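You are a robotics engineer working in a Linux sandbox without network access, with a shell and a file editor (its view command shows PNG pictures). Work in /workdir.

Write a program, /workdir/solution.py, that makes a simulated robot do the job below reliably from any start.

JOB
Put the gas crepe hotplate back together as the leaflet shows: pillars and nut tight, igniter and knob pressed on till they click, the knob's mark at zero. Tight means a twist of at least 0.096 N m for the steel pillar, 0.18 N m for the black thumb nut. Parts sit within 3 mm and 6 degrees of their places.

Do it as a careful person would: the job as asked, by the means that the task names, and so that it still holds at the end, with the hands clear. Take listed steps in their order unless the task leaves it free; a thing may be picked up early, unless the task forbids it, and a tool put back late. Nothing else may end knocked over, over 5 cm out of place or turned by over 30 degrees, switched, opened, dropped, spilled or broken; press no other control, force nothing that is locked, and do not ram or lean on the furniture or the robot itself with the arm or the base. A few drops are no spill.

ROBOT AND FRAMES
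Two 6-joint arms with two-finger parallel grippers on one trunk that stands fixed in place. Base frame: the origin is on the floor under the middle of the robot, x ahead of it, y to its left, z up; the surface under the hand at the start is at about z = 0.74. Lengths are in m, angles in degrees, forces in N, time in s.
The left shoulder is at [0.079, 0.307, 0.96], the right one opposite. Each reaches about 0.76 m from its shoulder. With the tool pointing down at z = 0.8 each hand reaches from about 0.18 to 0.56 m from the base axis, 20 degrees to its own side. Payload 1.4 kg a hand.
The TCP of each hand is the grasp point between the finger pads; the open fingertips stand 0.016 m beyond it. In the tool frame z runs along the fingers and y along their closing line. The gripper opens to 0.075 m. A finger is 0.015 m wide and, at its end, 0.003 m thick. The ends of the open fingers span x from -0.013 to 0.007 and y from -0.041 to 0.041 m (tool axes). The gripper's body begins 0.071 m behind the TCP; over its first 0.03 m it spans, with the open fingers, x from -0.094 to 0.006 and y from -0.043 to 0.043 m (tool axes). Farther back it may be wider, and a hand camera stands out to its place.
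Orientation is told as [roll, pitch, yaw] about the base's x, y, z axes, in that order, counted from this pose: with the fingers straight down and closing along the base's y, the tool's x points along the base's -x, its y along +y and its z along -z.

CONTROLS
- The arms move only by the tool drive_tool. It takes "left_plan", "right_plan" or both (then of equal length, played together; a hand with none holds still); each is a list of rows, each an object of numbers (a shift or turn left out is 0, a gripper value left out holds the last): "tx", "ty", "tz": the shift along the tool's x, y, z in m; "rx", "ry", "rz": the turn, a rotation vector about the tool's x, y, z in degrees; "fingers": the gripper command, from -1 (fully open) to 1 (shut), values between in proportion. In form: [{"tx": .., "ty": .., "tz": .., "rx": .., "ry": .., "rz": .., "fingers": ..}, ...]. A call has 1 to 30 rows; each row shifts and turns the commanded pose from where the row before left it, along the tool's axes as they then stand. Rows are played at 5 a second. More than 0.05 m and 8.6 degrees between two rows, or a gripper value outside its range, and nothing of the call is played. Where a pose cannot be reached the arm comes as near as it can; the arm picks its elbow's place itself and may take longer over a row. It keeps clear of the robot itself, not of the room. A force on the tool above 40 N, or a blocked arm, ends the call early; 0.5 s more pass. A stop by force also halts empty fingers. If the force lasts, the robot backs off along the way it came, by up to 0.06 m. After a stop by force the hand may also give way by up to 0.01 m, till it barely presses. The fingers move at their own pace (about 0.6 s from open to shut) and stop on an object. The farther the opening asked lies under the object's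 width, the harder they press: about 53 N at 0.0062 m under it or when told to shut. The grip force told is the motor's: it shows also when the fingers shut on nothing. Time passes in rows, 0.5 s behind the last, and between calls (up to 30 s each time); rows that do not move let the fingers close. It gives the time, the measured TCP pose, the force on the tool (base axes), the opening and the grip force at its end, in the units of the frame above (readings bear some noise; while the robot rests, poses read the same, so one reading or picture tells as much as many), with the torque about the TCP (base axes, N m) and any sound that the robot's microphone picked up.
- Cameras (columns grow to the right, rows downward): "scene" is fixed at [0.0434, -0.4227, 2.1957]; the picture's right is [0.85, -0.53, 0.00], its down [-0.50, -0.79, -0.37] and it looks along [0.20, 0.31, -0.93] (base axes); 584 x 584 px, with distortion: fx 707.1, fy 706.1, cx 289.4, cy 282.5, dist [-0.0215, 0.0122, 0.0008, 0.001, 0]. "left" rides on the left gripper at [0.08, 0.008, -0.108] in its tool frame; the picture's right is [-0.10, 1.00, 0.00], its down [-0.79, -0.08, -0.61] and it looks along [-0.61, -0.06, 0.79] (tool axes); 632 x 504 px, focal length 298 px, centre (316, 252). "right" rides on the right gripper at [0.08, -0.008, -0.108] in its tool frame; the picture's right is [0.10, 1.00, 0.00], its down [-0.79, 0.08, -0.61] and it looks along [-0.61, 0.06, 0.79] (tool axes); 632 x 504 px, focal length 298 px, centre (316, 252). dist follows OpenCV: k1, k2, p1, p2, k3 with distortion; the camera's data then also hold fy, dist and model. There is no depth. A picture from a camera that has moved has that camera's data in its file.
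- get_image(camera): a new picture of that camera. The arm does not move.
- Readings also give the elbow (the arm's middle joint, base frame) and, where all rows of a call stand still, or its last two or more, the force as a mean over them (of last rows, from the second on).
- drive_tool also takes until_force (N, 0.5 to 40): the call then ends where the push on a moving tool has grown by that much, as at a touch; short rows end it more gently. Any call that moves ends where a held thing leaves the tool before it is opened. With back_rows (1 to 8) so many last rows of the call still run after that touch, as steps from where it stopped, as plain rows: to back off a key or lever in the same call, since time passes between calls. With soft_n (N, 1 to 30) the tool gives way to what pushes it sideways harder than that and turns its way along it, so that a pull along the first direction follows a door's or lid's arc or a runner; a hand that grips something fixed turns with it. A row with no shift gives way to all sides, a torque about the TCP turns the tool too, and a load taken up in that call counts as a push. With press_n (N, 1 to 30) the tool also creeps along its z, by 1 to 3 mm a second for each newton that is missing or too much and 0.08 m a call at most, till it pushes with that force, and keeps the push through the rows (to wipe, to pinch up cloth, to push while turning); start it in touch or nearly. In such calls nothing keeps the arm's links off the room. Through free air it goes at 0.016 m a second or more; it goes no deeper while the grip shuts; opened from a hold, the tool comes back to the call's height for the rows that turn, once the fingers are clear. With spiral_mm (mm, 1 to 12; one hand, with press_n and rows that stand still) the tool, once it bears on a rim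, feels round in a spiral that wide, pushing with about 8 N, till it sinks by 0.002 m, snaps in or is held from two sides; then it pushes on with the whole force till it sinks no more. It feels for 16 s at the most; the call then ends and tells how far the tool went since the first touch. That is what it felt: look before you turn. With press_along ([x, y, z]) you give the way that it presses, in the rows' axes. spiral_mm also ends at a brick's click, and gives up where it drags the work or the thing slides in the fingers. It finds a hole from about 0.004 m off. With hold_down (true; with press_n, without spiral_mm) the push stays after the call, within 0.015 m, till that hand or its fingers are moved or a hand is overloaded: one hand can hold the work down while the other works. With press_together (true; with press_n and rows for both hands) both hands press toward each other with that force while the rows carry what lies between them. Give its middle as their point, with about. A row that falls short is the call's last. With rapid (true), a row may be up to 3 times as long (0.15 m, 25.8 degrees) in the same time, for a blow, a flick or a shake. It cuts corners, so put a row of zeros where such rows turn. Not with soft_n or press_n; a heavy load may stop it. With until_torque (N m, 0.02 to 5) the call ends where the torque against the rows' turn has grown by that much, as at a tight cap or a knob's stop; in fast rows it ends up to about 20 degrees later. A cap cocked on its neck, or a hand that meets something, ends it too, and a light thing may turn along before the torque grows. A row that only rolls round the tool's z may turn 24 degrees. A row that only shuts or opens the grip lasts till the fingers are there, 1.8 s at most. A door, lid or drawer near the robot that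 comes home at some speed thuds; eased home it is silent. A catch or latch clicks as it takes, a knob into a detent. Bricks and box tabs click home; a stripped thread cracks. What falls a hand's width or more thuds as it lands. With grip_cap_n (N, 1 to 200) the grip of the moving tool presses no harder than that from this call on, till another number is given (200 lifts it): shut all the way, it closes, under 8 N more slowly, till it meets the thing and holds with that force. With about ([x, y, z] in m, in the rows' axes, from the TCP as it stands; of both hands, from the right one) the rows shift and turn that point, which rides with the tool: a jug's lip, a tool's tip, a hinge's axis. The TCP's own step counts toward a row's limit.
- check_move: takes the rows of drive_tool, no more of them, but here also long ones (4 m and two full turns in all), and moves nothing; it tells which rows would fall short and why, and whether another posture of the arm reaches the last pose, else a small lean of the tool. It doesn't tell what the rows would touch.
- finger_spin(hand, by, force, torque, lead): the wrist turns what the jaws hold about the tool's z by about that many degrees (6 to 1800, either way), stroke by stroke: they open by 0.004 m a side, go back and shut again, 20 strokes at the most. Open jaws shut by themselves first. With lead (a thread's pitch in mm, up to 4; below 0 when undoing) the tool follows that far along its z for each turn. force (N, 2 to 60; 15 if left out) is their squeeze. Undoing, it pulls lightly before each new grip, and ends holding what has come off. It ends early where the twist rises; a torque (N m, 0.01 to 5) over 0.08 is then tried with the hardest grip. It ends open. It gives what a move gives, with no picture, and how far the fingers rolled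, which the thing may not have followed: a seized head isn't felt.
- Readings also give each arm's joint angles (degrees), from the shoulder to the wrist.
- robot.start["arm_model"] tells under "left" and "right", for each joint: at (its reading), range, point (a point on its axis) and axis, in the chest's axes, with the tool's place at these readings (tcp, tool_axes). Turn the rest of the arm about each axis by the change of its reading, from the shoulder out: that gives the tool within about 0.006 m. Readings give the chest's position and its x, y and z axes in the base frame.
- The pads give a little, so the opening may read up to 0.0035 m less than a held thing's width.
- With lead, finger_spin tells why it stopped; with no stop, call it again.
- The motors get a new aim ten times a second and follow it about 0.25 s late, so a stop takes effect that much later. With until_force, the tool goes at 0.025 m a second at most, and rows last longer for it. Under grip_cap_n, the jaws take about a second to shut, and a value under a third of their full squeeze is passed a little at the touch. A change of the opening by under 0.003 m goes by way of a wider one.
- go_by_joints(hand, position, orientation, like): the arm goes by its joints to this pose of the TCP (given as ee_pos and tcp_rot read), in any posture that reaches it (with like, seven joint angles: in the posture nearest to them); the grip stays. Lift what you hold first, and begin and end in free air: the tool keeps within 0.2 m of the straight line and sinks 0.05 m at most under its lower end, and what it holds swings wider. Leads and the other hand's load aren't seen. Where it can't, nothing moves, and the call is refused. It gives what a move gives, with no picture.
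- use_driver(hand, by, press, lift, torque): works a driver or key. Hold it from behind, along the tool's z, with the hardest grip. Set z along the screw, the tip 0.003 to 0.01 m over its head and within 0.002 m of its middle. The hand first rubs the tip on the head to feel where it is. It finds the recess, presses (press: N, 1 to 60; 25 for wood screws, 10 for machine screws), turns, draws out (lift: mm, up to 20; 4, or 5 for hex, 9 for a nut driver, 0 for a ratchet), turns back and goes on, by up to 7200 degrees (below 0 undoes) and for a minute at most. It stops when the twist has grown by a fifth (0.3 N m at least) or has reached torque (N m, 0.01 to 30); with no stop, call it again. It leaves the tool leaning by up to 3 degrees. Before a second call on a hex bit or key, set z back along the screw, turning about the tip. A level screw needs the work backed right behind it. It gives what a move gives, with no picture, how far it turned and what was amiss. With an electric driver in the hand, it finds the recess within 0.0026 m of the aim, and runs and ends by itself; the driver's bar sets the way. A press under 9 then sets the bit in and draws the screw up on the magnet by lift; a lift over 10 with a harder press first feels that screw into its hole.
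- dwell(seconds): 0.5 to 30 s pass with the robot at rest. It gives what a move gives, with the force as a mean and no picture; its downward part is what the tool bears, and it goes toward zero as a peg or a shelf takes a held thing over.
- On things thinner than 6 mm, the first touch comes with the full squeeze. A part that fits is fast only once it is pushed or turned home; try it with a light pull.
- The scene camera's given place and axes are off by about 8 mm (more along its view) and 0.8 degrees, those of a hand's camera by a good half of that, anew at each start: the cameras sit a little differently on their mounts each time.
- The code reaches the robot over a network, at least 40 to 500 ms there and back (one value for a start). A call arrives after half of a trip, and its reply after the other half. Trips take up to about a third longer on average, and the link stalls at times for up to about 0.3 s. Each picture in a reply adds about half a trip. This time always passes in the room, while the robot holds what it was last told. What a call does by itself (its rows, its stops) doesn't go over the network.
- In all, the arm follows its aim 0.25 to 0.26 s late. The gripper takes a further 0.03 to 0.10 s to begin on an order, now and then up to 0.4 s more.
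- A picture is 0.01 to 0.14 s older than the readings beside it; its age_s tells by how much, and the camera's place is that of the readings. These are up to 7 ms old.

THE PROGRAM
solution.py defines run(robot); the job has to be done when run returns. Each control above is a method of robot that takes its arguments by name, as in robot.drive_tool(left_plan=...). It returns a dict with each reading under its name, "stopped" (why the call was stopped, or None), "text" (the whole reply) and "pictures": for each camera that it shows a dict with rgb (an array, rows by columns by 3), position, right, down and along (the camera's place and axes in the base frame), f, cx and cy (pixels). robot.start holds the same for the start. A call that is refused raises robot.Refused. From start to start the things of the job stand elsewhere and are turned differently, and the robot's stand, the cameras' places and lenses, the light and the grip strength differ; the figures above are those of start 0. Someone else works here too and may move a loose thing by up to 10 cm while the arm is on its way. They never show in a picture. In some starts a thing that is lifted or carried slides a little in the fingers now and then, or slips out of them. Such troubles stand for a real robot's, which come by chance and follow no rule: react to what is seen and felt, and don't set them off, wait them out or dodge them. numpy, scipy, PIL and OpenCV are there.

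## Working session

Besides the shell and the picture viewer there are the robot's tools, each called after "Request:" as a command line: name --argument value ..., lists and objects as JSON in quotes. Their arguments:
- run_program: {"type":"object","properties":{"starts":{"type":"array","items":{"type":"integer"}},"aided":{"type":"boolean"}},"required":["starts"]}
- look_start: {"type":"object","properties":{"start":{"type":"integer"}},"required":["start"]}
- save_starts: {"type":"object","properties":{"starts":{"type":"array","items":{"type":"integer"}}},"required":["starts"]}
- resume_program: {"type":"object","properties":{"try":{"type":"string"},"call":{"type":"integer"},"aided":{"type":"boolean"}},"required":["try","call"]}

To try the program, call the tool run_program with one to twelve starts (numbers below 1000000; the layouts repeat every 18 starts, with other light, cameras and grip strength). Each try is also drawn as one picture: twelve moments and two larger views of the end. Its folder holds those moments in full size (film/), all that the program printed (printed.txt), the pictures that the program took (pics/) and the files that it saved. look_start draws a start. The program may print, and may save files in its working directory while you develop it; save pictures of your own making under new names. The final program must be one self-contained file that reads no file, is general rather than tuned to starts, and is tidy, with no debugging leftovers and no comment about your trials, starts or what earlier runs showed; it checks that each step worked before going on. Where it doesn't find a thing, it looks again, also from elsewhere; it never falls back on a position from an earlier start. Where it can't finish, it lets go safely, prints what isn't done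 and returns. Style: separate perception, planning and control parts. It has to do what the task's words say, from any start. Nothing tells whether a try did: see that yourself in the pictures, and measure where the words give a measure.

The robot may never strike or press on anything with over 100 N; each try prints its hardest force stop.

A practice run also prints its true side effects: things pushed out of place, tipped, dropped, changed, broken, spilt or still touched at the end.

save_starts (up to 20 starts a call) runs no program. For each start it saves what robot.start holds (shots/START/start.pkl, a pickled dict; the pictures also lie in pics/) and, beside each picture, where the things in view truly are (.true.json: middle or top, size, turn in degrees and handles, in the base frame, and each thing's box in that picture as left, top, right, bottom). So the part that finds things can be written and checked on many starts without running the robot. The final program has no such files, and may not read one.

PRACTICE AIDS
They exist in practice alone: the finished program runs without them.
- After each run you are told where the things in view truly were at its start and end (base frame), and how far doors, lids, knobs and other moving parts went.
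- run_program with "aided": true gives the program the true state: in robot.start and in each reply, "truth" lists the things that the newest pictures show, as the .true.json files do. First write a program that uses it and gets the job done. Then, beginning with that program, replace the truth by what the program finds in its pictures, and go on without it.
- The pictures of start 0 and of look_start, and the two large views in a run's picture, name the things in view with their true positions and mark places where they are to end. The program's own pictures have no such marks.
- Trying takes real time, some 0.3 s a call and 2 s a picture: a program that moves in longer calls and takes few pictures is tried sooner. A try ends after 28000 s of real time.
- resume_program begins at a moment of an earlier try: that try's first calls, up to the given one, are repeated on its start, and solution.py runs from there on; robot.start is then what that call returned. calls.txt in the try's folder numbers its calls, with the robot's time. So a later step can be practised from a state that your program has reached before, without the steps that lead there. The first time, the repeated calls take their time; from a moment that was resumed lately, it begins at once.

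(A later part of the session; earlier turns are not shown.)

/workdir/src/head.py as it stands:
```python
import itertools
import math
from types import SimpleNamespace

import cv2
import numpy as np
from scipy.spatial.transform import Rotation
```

```bash
cd /workdir; wc -l src/*.py dev/*.py | tail -80; cat dev/build.py
```

```text
   200 src/a_kin.py
   251 src/b_vision.py
   112 src/c_shapes.py
   177 src/d_calib.py
   200 src/e_parts.py
   229 src/f_find.py
     8 src/head.py
   124 src/k_space.py
   142 src/l_plan.py
   122 src/m_motion.py
   114 src/p_bench.py
     3 dev/build.py
    41 dev/common.py
    34 dev/data.py
    23 dev/ex1.py
    22 dev/ex2.py
    37 dev/ex3.py
    30 dev/exA.py
    22 dev/exB.py
    26 dev/exC.py
     6 dev/exD.py
    53 dev/exlib.py
    19 dev/fing.py
    48 dev/fing2.py
    49 dev/fit1.py
    21 dev/g1.py
    46 dev/g2.py
    49 dev/g3.py
    15 dev/g4.py
    14 dev/g5.py
     3 dev/g6.py
    29 dev/geo0.py
    10 dev/geo1.py
    72 dev/geo2.py
    43 dev/geo3.py
    28 dev/geo4.py
    16 dev/geo5.py
    34 dev/geo6.py
    30 dev/geo7.py
    65 dev/geo8.py
    17 dev/geo9.py
    35 dev/kin.py
    21 dev/kin0.py
    13 dev/lay.py
    12 dev/layouts.py
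    11 dev/load.py
    14 dev/p1.py
    15 dev/p10.py
    54 dev/p11.py
    13 dev/p12.py
    17 dev/p13.py
    23 dev/p14.py
    10 dev/p15.py
    26 dev/p16.py
     3 dev/p2.py
    15 dev/p3.py
     8 dev/p4.py
    10 dev/p5.py
    24 dev/p6.py
    15 dev/p7.py
    31 dev/p8.py
    15 dev/p9.py
    26 dev/pnp0.py
    52 dev/pnp1.py
    33 dev/rec.py
    17 dev/t1.py
    18 dev/t2.py
    12 dev/t3.py
    33 dev/t4.py
    17 dev/t5.py
    11 dev/t6.py
    17 dev/t7.py
     4 dev/t8.py
    14 dev/t_cal.py
     4 dev/v1.py
     7 dev/v2.py
     4 dev/v3.py
  3238 total
import sys,glob
parts=['/workdir/src/head.py']+sorted(glob.glob('/workdir/src/[a-y]_*.py'))+['/workdir/dev/'+a for a in sys.argv[1:]]
open('/workdir/solution.py','w').write('\n\n'.join(open(p).read().strip('\n')+'\n' for p in parts))
```

```bash
cd /workdir; cat src/head.py 2>/dev/null; cat src/a_kin.py src/b_vision.py
```

```text
import itertools
import math
from types import SimpleNamespace

import cv2
import numpy as np
from scipy.spatial.transform import Rotation

# ======================================================================================
# Geometry and kinematics
# ======================================================================================

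UP = np.array([0.0, 0.0, 1.0])
TOOL_DOWN = np.diag([-1.0, 1.0, -1.0])
HANDS = ("left", "right")
SIDE = {"left": 1.0, "right": -1.0}
OTHER = {"left": "right", "right": "left"}
JOINT_RANGE = np.array([[-148, 173], [-88, 118], [2, 175], [-88, 88], [2, 178], [-118, 118]], float)
UPPER_ARM = 0.264
FOREARM = np.array([0.245, 0.0, 0.06])
FOREARM_LENGTH = float(np.linalg.norm(FOREARM))
FOREARM_BEND = math.degrees(math.atan2(FOREARM[2], FOREARM[0]))
WRIST_LINK = 0.074
WRIST_TO_TCP = np.array([0.044, 0.0, 0.1664])
MAX_OPENING = 0.075


def rot_x(deg):
    c, s = math.cos(math.radians(deg)), math.sin(math.radians(deg))
    return np.array([[1, 0, 0], [0, c, -s], [0, s, c]])


def rot_y(deg):
    c, s = math.cos(math.radians(deg)), math.sin(math.radians(deg))
    return np.array([[c, 0, s], [0, 1, 0], [-s, 0, c]])


def rot_z(deg):
    c, s = math.cos(math.radians(deg)), math.sin(math.radians(deg))
    return np.array([[c, -s, 0], [s, c, 0], [0, 0, 1]])


def rot_vec(deg):
    """Rotation matrix of a rotation vector given in degrees."""
    return cv2.Rodrigues(np.radians(np.asarray(deg, float)))[0]


def vec_of(R):
    """Rotation vector, in degrees, of a rotation matrix."""
    return np.degrees(Rotation.from_matrix(R).as_rotvec())


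def unit(v):
    v = np.asarray(v, float)
    return v / np.maximum(np.linalg.norm(v, axis=-1, keepdims=True), 1e-12)


def length(v):
    return float(np.linalg.norm(v))


def wrap(deg, period=360.0):
    return (deg + period / 2) % period - period / 2


def heading(v):
    return math.degrees(math.atan2(v[1], v[0]))


def bearing(deg):
    return np.array([math.cos(math.radians(deg)), math.sin(math.radians(deg)), 0.0])


def angle_between(a, b):
    return math.degrees(math.acos(float(np.clip(unit(a) @ unit(b), -1, 1))))


def turn_onto(a, b):
    """The smallest rotation that takes direction a to direction b."""
    return rot_vec(unit(np.cross(a, b)) * angle_between(a, b))


class Pose:
    """A rigid transform: position p and axes R."""

    def __init__(self, p=(0.0, 0.0, 0.0), R=None):
        self.p = np.array(p, float)
        self.R = np.eye(3) if R is None else np.array(R, float)

    def __matmul__(self, other):
        return Pose(self.p + self.R @ other.p, self.R @ other.R)

    def inv(self):
        return Pose(-self.R.T @ self.p, self.R.T)

    def apply(self, points):
        return np.asarray(points, float) @ self.R.T + self.p

    def shifted(self, by):
        return Pose(self.p + by, self.R)

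    def raised(self, by):
        return Pose(self.p + UP * by, self.R)

    def turned(self, R, about):
        return Pose(about + R @ (self.p - about), R @ self.R)

    def nudged(self, x):
        """Shifted by x[:3] (mm) and turned by x[3:] (degrees), both in the parent's axes."""
        return Pose(self.p + np.asarray(x[:3]) / 1000, rot_vec(x[3:6]) @ self.R)

    def minus(self, other):
        """The nudge that leads from other to this pose."""
        return np.r_[(self.p - other.p) * 1000, vec_of(self.R @ other.R.T)]

    def blend(self, other, t):
        return self.nudged(other.minus(self) * t)

    @property
    def yaw(self):
        return heading(self.R[:, 0])

    @property
    def tilt(self):
        return angle_between(self.R[:, 2], UP)


def arm_base(hand):
    return np.array([0.06, 0.3 * SIDE[hand], 0.96])


def nearest_hand(point):
    return "left" if point[1] > 0 else "right"


def forward(hand, q):
    """The tool's pose for six joint angles."""
    s = SIDE[hand]
    swivel = rot_z(-s * q[0])
    elbow = arm_base(hand) + swivel[:, 0] * 0.02 + swivel @ rot_y(q[1])[:, 2] * UPPER_ARM
    knuckle = elbow + swivel @ rot_y(q[1] + q[2] - 90) @ FOREARM
    pitched = swivel @ rot_y(q[1] + q[2] + q[3] - 180)
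    R = pitched @ rot_x(s * (q[4] - 90)) @ rot_z(s * q[5]) @ TOOL_DOWN
    return Pose(knuckle - pitched[:, 2] * WRIST_LINK + R @ WRIST_TO_TCP, R)


def inverse(hand, tool):
    """Joint angles (elbow up) for a tool pose; a pose too far off gives the stretched arm."""
    s = SIDE[hand]
    w = tool.p - tool.R @ WRIST_TO_TCP - arm_base(hand)
    swivel = heading(w)
    M = rot_z(-swivel) @ tool.R @ TOOL_DOWN
    pitch = math.degrees(math.atan2(M[0, 2], M[2, 2]))
    lean = -math.degrees(math.asin(float(np.clip(M[1, 2], -1, 1))))
    roll = math.degrees(math.atan2(M[1, 0], M[1, 1]))
    ahead = math.hypot(w[0], w[1]) - 0.02 + WRIST_LINK * math.sin(math.radians(pitch))
    above = w[2] + WRIST_LINK * math.cos(math.radians(pitch))
    c = (ahead ** 2 + above ** 2 - UPPER_ARM ** 2 - FOREARM_LENGTH ** 2) / (2 * UPPER_ARM * FOREARM_LENGTH)
    c = min(1.0, max(-1.0, c))
    bend = math.acos(c)
    q2 = math.degrees(math.atan2(ahead, above)
                      - math.atan2(FOREARM_LENGTH * math.sin(bend), UPPER_ARM + FOREARM_LENGTH * c))
    q3 = math.degrees(bend) + FOREARM_BEND
    return np.array([-s * swivel, q2, q3, pitch + 180 - q2 - q3, 90 + s * lean, s * roll])


def joint_margin(q):
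    """Degrees left to the nearest joint limit or to the stretched elbow."""
    return float(min((q - JOINT_RANGE[:, 0]).min(), (JOINT_RANGE[:, 1] - q).min(), (q[2] - FOREARM_BEND - 8) / 2))


class Linkage:
    """An arm's true kinematics, between its joint readings and the tool's real pose.

    The errors are six joint offsets, and the shift (mm) and tilt (degrees) of the arm's footing."""

    TIP = Pose([0.0006, 0.0, 0.0018])

    def __init__(self, hand, errors):
        self.hand, self.offsets = hand, errors[:6]
        tilted = Pose().turned(rot_vec([errors[8], errors[9] - 0.8, 0]), arm_base(hand))
        self.footing = tilted.shifted([0.002 + errors[6] / 1000, errors[7] / 1000, 0])
        self.unfooting, self.untip = self.footing.inv(), self.TIP.inv()

    def deviation(self, q):
        """True minus read angles: the offsets and the sag under the arm's own weight."""
        upper, fore, lean, side, roll = np.radians([q[1], q[1] + q[2] - FOREARM_BEND, 180 - q[1] - q[2] - q[3], q[4] - 90, q[5]])
        wrist = math.sin(lean) - 0.1 * math.cos(lean) * math.cos(roll)
        return self.offsets + [0, 0.2 + 0.34 * (math.sin(upper) + 0.6 * math.sin(fore) + 0.17 * math.sin(lean)), 0.18,
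                               0.58 * wrist + 0.15 * math.tanh(12 * wrist), -0.38 * math.cos(lean) * math.sin(side), 0]

    def pose(self, q):
        return self.footing @ forward(self.hand, q + self.deviation(q)) @ self.TIP

    def joints(self, pose):
        q = inverse(self.hand, self.unfooting @ pose @ self.untip)
        return q - self.deviation(q - self.offsets)


def read_pose(reply, hand):
    roll, pitch, yaw = reply[hand + "_tcp_rot"]
    return Pose(reply[hand + "_ee_pos"], rot_z(yaw) @ rot_y(pitch) @ rot_x(roll) @ TOOL_DOWN)


def tool_axes(yaw, lean=0.0):
    """Axes of a tool whose fingers lean by so many degrees from straight down toward the heading yaw."""
    return rot_z(yaw) @ rot_y(-lean) @ TOOL_DOWN

# ======================================================================================
# Perception: pictures, outlines and edge fitting
# ======================================================================================

def nearest_rotation(M):
    u, _, vt = np.linalg.svd(M)
    return u @ vt


def stated_mount(hand):
    """The hand camera in its tool frame, as the robot's data state it."""
    s = SIDE[hand]
    axes = np.array([[-0.0975 * s, 0.99525, 0.0], [-0.78715, -0.0771 * s, -0.612], [-0.6091, -0.0597 * s, 0.7909]])
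    return Pose([0.0798, 0.00783 * s, -0.10836 + 0.00023 * s], nearest_rotation(axes.T))


MOUNT = {hand: stated_mount(hand) for hand in HANDS}

# Pictures are held as brightness, red minus blue, and red minus green. An edge style is a
# weight for each of these, and whether the weighted value must fall from inside to outside.
CHANNELS = np.array([[1 / 3, 1 / 3, 1 / 3], [1, 0, -1], [1, -1, 0]], np.float32)
ANY_EDGE = (1.0, 0.8, 0.8, 0)
HUE_EDGE = (0.25, 1.0, 1.0, 0)
BRIGHT_EDGE = (1.0, 0.0, 0.0, 1)
DARK_EDGE = (-1.0, 0.0, 0.0, 1)
BRASS_EDGE = (-0.3, 1.0, 0.0, 1)
RED_EDGE = (-0.3, 0.0, 1.0, 1)
BLUE_EDGE = (0.0, -1.0, 0.0, 1)
BLUE_HOLE = (0.0, 1.0, 0.0, 1)
GREY_EDGE = (0.0, -1.0, -0.5, 1)


class View:
    """One hand-camera picture with the joint readings at which it was taken."""

    def __init__(self, picture, hand, opening):
        self.hand, self.opening = hand, opening
        self.rgb = np.asarray(picture["rgb"], np.float32)
        self.height, self.width = self.rgb.shape[:2]
        self.f, self.centre = float(picture["f"]), np.array([picture["cx"], picture["cy"]], float) - 0.5
        self.image = cv2.GaussianBlur(self.rgb @ CHANNELS.T, (0, 0), 0.7)
        axes = nearest_rotation(np.array([picture["right"], picture["down"], picture["along"]], float).T)
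        self.camera = Pose(picture["position"], axes)
        self.q = inverse(hand, self.camera @ MOUNT[hand].inv())
        self.clear = np.ones((self.height, self.width), np.uint8)
        self.blurred = {}

    def smooth(self, width):
        if width <= 1.5:
            return self.image
        if width not in self.blurred:
            self.blurred[width] = cv2.GaussianBlur(self.image, (0, 0), width / 3)
        return self.blurred[width]

    def pixels(self, points):
        """Pixels of points given in the camera's axes."""
        return points[..., :2] / np.maximum(points[..., 2:], 0.01) * self.f + self.centre

    def project(self, points):
        return self.pixels((np.asarray(points, float) - self.camera.p) @ self.camera.R)

    def rays(self, uv):
        xy = (np.asarray(uv, float) - self.centre) / self.f
        return np.concatenate([xy, np.ones_like(xy[..., :1])], -1) @ self.camera.R.T

    def on_level(self, uv, z):
        """Where the rays through these pixels meet the level plane at height z."""
        d = self.rays(uv)
        return self.camera.p + d * ((z - self.camera.p[2]) / np.minimum(d[..., 2:], -1e-3))

    def shows(self, uv):
        u, v = np.rint(uv[..., 0]).astype(int), np.rint(uv[..., 1]).astype(int)
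        inside = (u > 1) & (v > 1) & (u < self.width - 2) & (v < self.height - 2)
        return inside & (self.clear[np.clip(v, 0, self.height - 1), np.clip(u, 0, self.width - 1)] > 0)

    def sample(self, uv, image=None):
        flat = np.ascontiguousarray(uv, np.float32).reshape(-1, 2)
        count = len(flat)
        flat = np.pad(flat, ((0, -count % 1024 if count else 1024), (0, 0))).reshape(-1, 1024, 2)
        image = self.image if image is None else image
        values = cv2.remap(image, flat, None, cv2.INTER_LINEAR, borderMode=cv2.BORDER_REPLICATE)
        return values.reshape(-1, *image.shape[2:])[:count].reshape(uv.shape[:-1] + image.shape[2:])

    def cover(self, points, margin=2):
        """Marks the hull of these points (camera axes) as hidden."""
        hull = cv2.convexHull(np.rint(np.clip(self.pixels(points), -3000, 3000)).astype(np.int32))
        cv2.fillConvexPoly(self.clear, hull, 0)
        cv2.polylines(self.clear, [hull], True, 0, 2 * margin + 1)


class Outline:
    """Edge samples of a shape: points, tangents, outward directions and edge styles."""

    def __init__(self, points, tangents, outward, style):
        self.points = np.asarray(points, float).reshape(-1, 3)
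        self.tangents = np.broadcast_to(tangents, self.points.shape)
        self.outward = np.broadcast_to(outward, self.points.shape)
        self.style = np.broadcast_to(np.asarray(style, np.float32), (len(self.points), 4))

    def __add__(self, other):
        return Outline(*(np.concatenate(pair) for pair in zip(self.fields(), other.fields())))

    def __len__(self):
        return len(self.points)

    def fields(self):
        return self.points, self.tangents, self.outward, self.style

    def where(self, keep):
        return Outline(*(field[keep] for field in self.fields()))

    def moved(self, pose):
        return Outline(pose.apply(self.points), self.tangents @ pose.R.T, self.outward @ pose.R.T, self.style)


def joined(outlines):
    return Outline(*(np.concatenate(fields) for fields in zip(*(o.fields() for o in outlines))))


def circle(radius, z, style, count, start=0.0, end=360.0, centre=(0.0, 0.0)):
    a = np.radians(start + (end - start) * (np.arange(count) + 0.5) / count)
    radial = np.stack([np.cos(a), np.sin(a), 0 * a], 1)
    return Outline(radial * radius + [centre[0], centre[1], z], np.cross(UP, radial), radial, style)


def segment(a, b, outward, style, count):
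    a, b = np.asarray(a, float), np.asarray(b, float)
    t = (np.arange(count)[:, None] + 0.5) / count
    return Outline(a + (b - a) * t, unit(b - a), outward, style)


def polygon(corners, z, style, count):
    """A level polygon, its corners listed counter-clockwise."""
    corners = np.c_[corners, np.full(len(corners), z)]
    return joined([segment(a, b, np.cross(b - a, UP), style, count)
                   for a, b in zip(corners, np.roll(corners, -1, 0))])


def facing_arc(eye, radius, centre=(0.0, 0.0)):
    """Heading and half width of the side of an upright cylinder that the eye sees."""
    d = eye[:2] - np.asarray(centre)
    return heading(d), math.degrees(math.acos(min(1.0, radius / max(length(d), 1e-6))))


def flanks(eye, radius, low, high, style, count, centre=(0.0, 0.0)):
    """The two straight silhouette lines of an upright cylinder."""
    toward, half = facing_arc(eye, radius, centre)
    lines = []
    for n in (bearing(toward - half), bearing(toward + half)):
        foot = n * radius + [centre[0], centre[1], 0]
        lines.append(segment(foot + UP * low, foot + UP * high, n, style, count))
    return joined(lines)


def rod(eye, a, b, radius, style, count):
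    """The two silhouette lines of a thin round rod from a to b."""
    a, b = np.asarray(a, float), np.asarray(b, float)
    n = unit(np.cross(b - a, eye - a))
    return joined([segment(a + n * s * radius, b + n * s * radius, n * s, style, count) for s in (-1, 1)])


def edge_normals(view, outline):
    """Pixels and outward picture normals of an outline given in the camera's axes."""
    uv = view.pixels(outline.points)
    along = unit(view.pixels(outline.points + outline.tangents * 1e-4) - uv)
    normal = along[..., ::-1] * [1, -1]
    out = view.pixels(outline.points + unit(outline.outward) * 1e-4) - uv
    return uv, normal * np.where((normal * out).sum(-1, keepdims=True) < 0, -1, 1)


def edge_strength(step, style):
    """Strength of colour steps (inside minus outside) for each sample's style."""
    weighted = step * style[..., :3]
    return np.where(style[..., 3] > 0, np.maximum(weighted.sum(-1), 0), np.sqrt((weighted ** 2).sum(-1)))


class Edges:
    """Edges found in a view beside the samples of an outline."""

    def __init__(self, view, outline, to_camera, reach):
        seen = outline.moved(to_camera)
        uv, normal = edge_normals(view, seen)
        keep = view.shows(uv) & (seen.points[:, 2] > 0.02)
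        uv, normal, style = uv[keep], normal[keep], outline.style[keep]
        steps = np.arange(-reach - 1, reach + 1.01, 0.5)
        line = uv[:, None] + normal[:, None] * steps[:, None]
        side = (normal[:, ::-1] * [1, -1])[:, None] * 1.2
        profile = (view.sample(line) + view.sample(line + side) + view.sample(line - side)) / 3
        strength = edge_strength(profile[:, :-2] - profile[:, 2:], style[:, None]) * view.shows(line[:, 1:-1])
        inner = strength[:, 1:-1]
        peaks = inner * (inner >= strength[:, :-2]) * (inner >= strength[:, 2:])
        best = np.argmax(peaks * np.exp(-0.7 * (steps[2:-2] / reach) ** 2), 1)
        rows = np.arange(len(uv))
        before, at, after = (strength[rows, best + k] for k in range(3))
        offset = steps[2:-2][best] + 0.25 * np.clip((before - after) / np.minimum(before - 2 * at + after, -1e-6), -1, 1)
        self.view, self.kept = view, keep
        self.points, self.normal = outline.points[keep], normal
        self.found = uv + normal * offset[:, None]
        self.weight = np.clip((peaks[rows, best] - 1.5) / 5.0, 0, 1)

    def misses(self, to_camera):
        return ((self.view.pixels(to_camera.apply(self.points)) - self.found) * self.normal).sum(1)

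    def support(self, to_camera, within=1.0):
        """How many samples lie on a clear edge."""
        return float((self.weight * (np.abs(self.misses(to_camera)) < within)).sum())


def fit_edges(sights, x, mean, spread, reaches, noise=0.6):
    """Fits parameters x so that outlines lie on the edges of their views.

    A sight is (view, outline for an eye, camera-from-shape pose for parameters). The prior is
    mean and spread. Returns the parameters, the information of the edges alone, and the number
    of samples that agree and that were in sight."""
    x, spread = np.array(x, float), np.asarray(spread, float)
    prior = np.diag(1 / spread ** 2)
    for reach in reaches:
        found = [(Edges(view, outline(place(x).inv().p), place(x), reach), place) for view, outline, place in sights]
        weight = np.concatenate([edges.weight for edges, _ in found])

        def misses(at):
            return np.concatenate([edges.misses(place(at)) for edges, place in found])

        r = misses(x)
        J = np.stack([(misses(x + step) - r) / 0.01 for step in np.eye(len(x)) * 0.01], 1)
        dx = np.zeros(len(x))
        for scale in np.geomspace(reach / 1.5, max(reach / 6, 0.45), 6):
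            w = weight / (1 + ((r + J @ dx) / scale) ** 2) ** 2 / max(noise, scale) ** 2
            information = J.T @ (J * w[:, None])
            dx = -np.linalg.solve(information + prior, J.T @ (w * r) + prior @ (x - mean))
        x = x + dx
    agree = sum(edges.support(place(x)) for edges, place in found)
    return x, information, agree, len(weight)


def edge_score(view, uv, normal, style, width, full=14.0):
    """For each sample, 0 to 1: is there an edge within about width pixels? NaN where hidden."""
    image = view.smooth(width)
    step = view.sample(uv - normal * width, image) - view.sample(uv + normal * width, image)
    return np.where(view.shows(uv), np.minimum(edge_strength(step, style) / full, 1), np.nan)


def placement_scores(view, outline, poses, width, unseen=0.3):
    """Mean edge score of an outline at each of many camera-from-shape poses."""
    R, p = np.array([pose.R for pose in poses]), np.array([pose.p for pose in poses])
    seen = SimpleNamespace(points=outline.points @ R.transpose(0, 2, 1) + p[:, None],
                           tangents=outline.tangents @ R.transpose(0, 2, 1),
                           outward=outline.outward @ R.transpose(0, 2, 1))
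    uv, normal = edge_normals(view, seen)
    return np.nan_to_num(edge_score(view, uv, normal, outline.style, width), nan=unseen).mean(1)
```

```bash
cd /workdir; cat src/c_shapes.py src/d_calib.py
```

```text
# ======================================================================================
# Perception: the shapes of the gripper and of the hotplate's body
# ======================================================================================

# The body's frame stands on the table under the centre post; its x points away from the red box.
PAN_RADIUS, PAN_WALL, PAN_FLOOR, PAN_RIM = 0.116, 0.1102, 0.040, 0.070
STUD_CIRCLE, STUD_TOP, PIN_TOP = 0.097, 0.050, 0.052
STUD_HEADINGS, PIN_HEADING = (0, 120, 240), 180
HEX_TOP, POST_TOP = 0.080, 0.094
BOX_FRONT, BOX_HALF_WIDTH, BOX_TOP = 0.1779, 0.036, 0.040
SPINDLE, SPINDLE_TOP = (-0.150, 0.0), 0.0535
YELLOW_ON_RED = (0.0, 1.0, -1.0, 1)


def finger_outline(opening):
    """Silhouette of both fingers in the tool frame."""
    heights = np.array([10, 0, -10, -20, -35, -50]) / 1000
    thickness = np.array([3.47, 4.74, 6.04, 9.45, 14.75, 19.92]) / 1000
    parts = []
    for s in (-1, 1):
        y = s * (opening / 2 + 0.00108)
        parts.append(segment((-0.0221, y, 0.0013), (-0.0472, y, -0.0377), (0, -s, 0), ANY_EDGE, 14))
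        outer = np.c_[0.0057 - 0.057 * heights, y + s * thickness, heights - 0.0027]
        parts += [segment(a, b, (0, s, 0), ANY_EDGE, 4) for a, b in zip(outer, outer[1:])]
        parts.append(segment((0.0027, y + s * 0.0006, 0.0193), (0.0027, y + s * 0.0014, 0.0193),
                             UP, (-1, -0.5, 0, 1), 2))
    return joined(parts)


def cover_gripper(view, mount, margin=3):
    to_camera = mount.inv()
    for s in (-1, 1):
        y = view.opening / 2
        tip = [(0.003, 0, 0.02), (0.003, 0.004, 0.02), (-0.012, 0, 0.016)]
        waist = [(0.007, 0.0075, -0.013), (0.007, 0, -0.013), (-0.033, 0, -0.013)]
        root = [(0.009, 0.022, -0.053), (0.011, 0.023, -0.075), (0.011, 0, -0.075), (-0.07, 0, -0.07)]
        for piece in (tip + waist, waist + root):
            view.cover(to_camera.apply([(x, s * (y + d), z) for x, d, z in piece]), margin)
    view.cover(to_camera.apply(list(itertools.product((0.013, -0.09), (-0.066, 0.066), (-0.066, -0.12)))), margin)


def pan_hides(points, eye):
    """Which points (body frame) the pan's wall hides from the eye."""
    t = (PAN_RIM - points[:, 2]) / np.maximum(eye[2] - points[:, 2], 1e-3)
    crossing = np.linalg.norm((points + (eye - points) * t[:, None])[:, :2], axis=1)
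    inside = np.linalg.norm(points[:, :2], axis=1) < PAN_RADIUS - 0.001
    return (points[:, 2] < PAN_RIM - 0.001) & np.where(inside, crossing > PAN_WALL, crossing < PAN_RADIUS + 0.003)


def rim_outline():
    return circle(PAN_RADIUS, PAN_RIM, HUE_EDGE, 120)


def pan_outline(eye, bare):
    """The round features of the body; the post and the floor's edge only while the pan is bare."""
    parts, toward = [rim_outline()], heading(eye)
    if bare:
        parts.append(circle(PAN_WALL, 0.0404, BRIGHT_EDGE, 24, toward + 125, toward + 235))
        if length(eye[:2]) > 0.03:
            parts += [flanks(eye, 0.006, 0.043, 0.058, BRASS_EDGE, 5), flanks(eye, 0.0027, 0.087, 0.092, BRASS_EDGE, 2),
                      circle(0.006, 0.0404, BRASS_EDGE, 5, toward - 60, toward + 60),
                      circle(0.0024, 0.0938, BRASS_EDGE, 4, toward + 120, toward + 240)]
    outline = joined(parts)
    return outline.where(~pan_hides(outline.points, eye))


def box_outline(eye):
    """The red box with its white marks and the knob's spindle."""
    ring = circle(1.0, 0.0, BRIGHT_EDGE, 10)
    oval = [0.0047, 0.0033, 1.0]
    parts = [polygon([(-0.1567, -0.0273), (-0.1505, -0.0323), (-0.1367, -0.0273), (-0.1505, -0.0223)], BOX_TOP, BRIGHT_EDGE, 3),
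             polygon([(-0.1553, 0.0272), (-0.1512, 0.0242), (-0.1436, 0.0272), (-0.1512, 0.0302)], BOX_TOP, BRIGHT_EDGE, 2),
             Outline(ring.points * oval + [-0.1736, 0, BOX_TOP], unit(ring.tangents * oval), ring.outward, BRIGHT_EDGE)]
    if eye[0] > -BOX_FRONT:
        parts.append(segment((-BOX_FRONT, -0.032, BOX_TOP), (-BOX_FRONT, 0.032, BOX_TOP), (-1, 0, 0), RED_EDGE, 12))
    for s in (-1, 1):
        if eye[1] * s < BOX_HALF_WIDTH - 0.005:
            y = s * BOX_HALF_WIDTH
            parts.append(segment((-0.174, y, BOX_TOP), (-0.13, y, BOX_TOP), (0, s, 0), RED_EDGE, 10))
    toward = heading(eye[:2] - SPINDLE)
    parts += [flanks(eye, 0.0033, 0.047, 0.052, YELLOW_ON_RED, 2, SPINDLE),
              circle(0.0033, SPINDLE_TOP, YELLOW_ON_RED, 5, toward + 110, toward + 250, SPINDLE)]
    outline = joined(parts)
    return outline.where(~pan_hides(outline.points, eye))


def red_patches(view, table):
    """Middles of the patches of the box's red in this view, at the height of the box."""
    r, g, b = np.moveaxis(cv2.GaussianBlur(view.rgb, (0, 0), 1.5) + 4, -1, 0)
    red = ((r > 1.55 * g) & (r - g > 18) & (g - b < 0.3 * (r - g)) & (view.clear > 0)).astype(np.uint8)
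    count, labels = cv2.connectedComponents(cv2.morphologyEx(red, cv2.MORPH_OPEN, np.ones((5, 5), np.uint8)))
    for label in range(1, count):
        v, u = np.nonzero(labels == label)
        spots = view.on_level(np.c_[u, v], table + 0.03)
        depth = (spots - view.camera.p) @ view.camera.R[:, 2]
        if ((depth / view.f) ** 2).sum() > 0.0012 and depth.max() < 0.9:
            yield np.median(spots, 0)


def find_body(views, table):
    """A rough pose of the body: a red patch with the pan's rim beside it. None if there is none."""
    best, best_score = None, 0.4
    for view in views:
        for patch in red_patches(view, table):
            poses = [Pose([*(patch + bearing(yaw) * away + bearing(yaw + 90) * aside)[:2], table], rot_z(yaw))
                     for yaw in range(-40, 41, 10) for away in np.arange(0.12, 0.175, 0.006) for aside in np.arange(-0.015, 0.016, 0.006)]
            rim = circle(PAN_RADIUS, PAN_RIM, GREY_EDGE, 60)
            scores = placement_scores(view, rim, [view.camera.inv() @ pose for pose in poses], 4)
            if scores.max() > best_score:
                centre = poses[int(np.argmax(scores))].p
                best, best_score = Pose(centre, rot_z(heading(centre - patch))), scores.max()
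    return best
# ======================================================================================
# Perception: calibration of arms and cameras, and the pose of the hotplate's body
# ======================================================================================

NOMINAL_TABLE = 0.74
ARM_SPREAD = [0.7, 0.4, 0.5, 2.2, 2.2, 2.5, 6.0, 3.0, 0.2, 0.2]
MOUNT_SPREAD = [4.0, 3.0, 5.0, 0.4, 0.4, 0.3]
PICTURE_SPREAD = np.array([0.55, 0.6, 0.4, 0.11, 0.11, 0.12])


class Calibration:
    """Least-squares estimate of each arm's errors and camera mount, of the table's
    height, and of the body's place. The body gets new unknowns whenever it may have moved.
    Lengths in the state are in mm, angles in degrees."""

    SLOT = {"left": 0, "right": 16}
    TABLE = 32

    def __init__(self):
        self.x = np.zeros(33)
        self.terms = []
        self.covariance = None
        self.body_slot = None
        self.bare = True
        spread = np.r_[ARM_SPREAD, MOUNT_SPREAD, ARM_SPREAD, MOUNT_SPREAD, 2.0]
        self.add(np.arange(33), lambda x: x / spread)

    def add(self, slots, residual):
        self.terms.append(SimpleNamespace(slots=np.asarray(slots), residual=residual, J=None, r=None))
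        self.solve()

    def solve(self, afresh=False):
        """One Gauss-Newton step; terms keep their linearisation unless afresh."""
        H, b = np.zeros((len(self.x),) * 2), np.zeros(len(self.x))
        for term in self.terms:
            x = self.x[term.slots]
            if term.J is None or afresh:
                r = term.residual(x)
                term.J = np.stack([(term.residual(x + d) - r) / 0.01 for d in np.eye(len(x)) * 0.01], 1)
                term.r = r - term.J @ x
            H[np.ix_(term.slots, term.slots)] += term.J.T @ term.J
            b[term.slots] += term.J.T @ term.r
        self.covariance = np.linalg.inv(H)
        self.x = -self.covariance @ b

    def arm_state(self, hand):
        return self.x[self.SLOT[hand]:self.SLOT[hand] + 16]

    def linkage(self, hand):
        return Linkage(hand, self.arm_state(hand)[:10])

    def mount(self, hand):
        return MOUNT[hand].nudged(self.arm_state(hand)[10:])

    @property
    def table(self):
        return NOMINAL_TABLE + self.x[self.TABLE] / 1000

    @staticmethod
    def body_pose(table, place):
        return Pose([place[0] / 1000, place[1] / 1000, NOMINAL_TABLE + table / 1000], rot_z(place[2]))

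    @property
    def body(self):
        return self.body_pose(self.x[self.TABLE], self.x[self.body_slot:self.body_slot + 3])

    def put_body(self, pose, shift, turn):
        """The body now stands near this pose, within shift mm and turn degrees."""
        mean = np.array([pose.p[0] * 1000, pose.p[1] * 1000, pose.yaw])
        self.body_slot = len(self.x)
        self.x = np.r_[self.x, mean]
        self.add(self.body_slot + np.arange(3), lambda x: (x - mean) / [shift, shift, turn])

    def loosen_body(self, shift, turn):
        """The body may have been nudged by about shift mm and turn degrees."""
        old, self.body_slot = self.body_slot, len(self.x)
        self.x = np.r_[self.x, self.x[old:old + 3]]
        self.add(np.r_[old:old + 3, self.body_slot:self.body_slot + 3],
                 lambda x: (x[3:] - x[:3]) / [shift, shift, turn])

    def place_view(self, view):
        """Gives the view its calibrated camera pose and masks the gripper."""
        view.mount = self.mount(view.hand)
        view.camera = self.linkage(view.hand).pose(view.q) @ view.mount
        view.clear[:] = 1
        cover_gripper(view, view.mount)
        return view

    def learn_mount(self, views):
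        """Measures where the camera sits from the fingers' outline in views of one empty hand."""
        hand = views[0].hand
        for view in views:
            view.clear[:] = 1
        sights = [(view, lambda eye, w=view.opening: finger_outline(w), lambda x: MOUNT[hand].nudged(x).inv())
                  for view in views]
        guesses = [[x, y, z, 0, 0, 0] for x, y, z in itertools.product((-4, 4), (-3, 3), (-6, 6))]
        fits = [fit_edges(sights[:2], guess, 0, MOUNT_SPREAD, (16, 10, 6, 4, 2)) for guess in guesses]
        x, information, agree, count = fit_edges(sights, max(fits, key=lambda f: f[2])[0], 0, MOUNT_SPREAD, (4, 3, 2))
        if agree > 0.6 * count:
            weights = self.weights(information, np.array([0.6, 0.4, 0.6, 0.3, 0.3, 0.2]))
            self.add(self.SLOT[hand] + np.arange(10, 16), lambda mount: weights @ (mount - x))
        for view in views:
            self.place_view(view)
        return agree > 0.6 * count

    @staticmethod
    def weights(information, noise):
        covariance = np.linalg.inv(information + np.eye(6) * 1e-4) + np.diag(noise ** 2)
        return np.linalg.cholesky(np.linalg.inv(covariance)).T

    def view_slots(self, hand):
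        return np.r_[self.SLOT[hand]:self.SLOT[hand] + 16, self.TABLE, self.body_slot:self.body_slot + 3]

    def camera_on_body(self, hand, q, x):
        """The camera in the body's frame, drawn back to the stated TCP so that turns pivot there."""
        camera = Linkage(hand, x[:10]).pose(q) @ MOUNT[hand].nudged(x[10:16])
        return self.body_pose(x[16], x[17:]).inv() @ camera @ MOUNT[hand].inv()

    def expectation(self, view):
        """Where the view's camera should be on the body, and the covariance of that."""
        slots = self.view_slots(view.hand)
        x = self.x[slots]
        expected = self.camera_on_body(view.hand, view.q, x)
        J = np.stack([self.camera_on_body(view.hand, view.q, x + d).minus(expected) / 0.01
                      for d in np.eye(len(x)) * 0.01], 1)
        return expected, J @ self.covariance[np.ix_(slots, slots)] @ J.T + np.diag(PICTURE_SPREAD ** 2)

    def sight_body(self, view, learn=True, slack=0.0):
        """Fits the body in a view and corrects the view's camera pose. Tells whether it fitted.

        Slack is an extra uncertainty, in mm and half as many degrees, as under a load."""
        hand = view.hand
        expected, covariance = self.expectation(view)
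        root = np.linalg.cholesky(covariance + np.diag([1, 1, 1, 0.25, 0.25, 0.25]) * slack ** 2)

        def place(z):
            return (expected.nudged(root @ z) @ MOUNT[hand]).inv()

        def pan(eye):
            return pan_outline(eye, self.bare)

        def whole(eye):
            return pan(eye) + box_outline(eye)

        z, unit_spread = np.zeros(6), np.full(6, 1.5)
        rim = rim_outline().points[::10]
        doubt = max(np.abs(view.pixels(place(d).apply(rim)) - view.pixels(place(z).apply(rim))).mean() for d in np.eye(6))
        if doubt > 2.0:
            z = self.search_body(view, place, pan, doubt)
        z, information, agree, count = fit_edges([(view, whole, place)], z, 0, unit_spread, (4, 3, 2, 2), 0.5)
        if agree < max(25, 0.45 * count) or length(z) > 7:
            return False
        measured = expected.nudged(root @ z)
        if learn:
            inverse_root = np.linalg.inv(root)
            weights = self.weights(inverse_root.T @ information @ inverse_root, PICTURE_SPREAD)
            q = view.q
            self.add(self.view_slots(hand), lambda x: weights @ self.camera_on_body(hand, q, x).minus(measured))
        view.camera = self.body @ measured @ MOUNT[hand]
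        return True

    @staticmethod
    def search_body(view, place, pan, doubt):
        """A wide search: first the round pan, then its turn from the red box."""
        guesses = np.random.default_rng(0).normal(size=(int(np.clip(doubt ** 2 * 6, 100, 2500)), 6)) * 1.3
        eye = place(np.zeros(6)).inv().p
        width = 4 if doubt > 6 else 2
        scores = placement_scores(view, pan(eye) + box_outline(eye), [place(z) for z in guesses], width)
        reaches = (12, 8, 5, 3) if doubt > 6 else (6, 4, 3)
        fits = [fit_edges([(view, pan, place)], guesses[i], 0, np.full(6, 1.5), reaches) for i in np.argsort(-scores)[:4]]
        z, information = max(fits, key=lambda f: f[2] - 0.2 * f[0] @ f[0])[:2]
        loosest = np.linalg.eigh(information)[1][:, 0]
        turns = [z + loosest * (t - z @ loosest) for t in np.linspace(-4, 4, 81)]
        box = box_outline(place(z).inv().p)
        scores = placement_scores(view, box, [place(t) for t in turns], 1.5) - np.linspace(-4, 4, 81) ** 2 * 0.004
        return turns[int(np.argmax(scores))]
```

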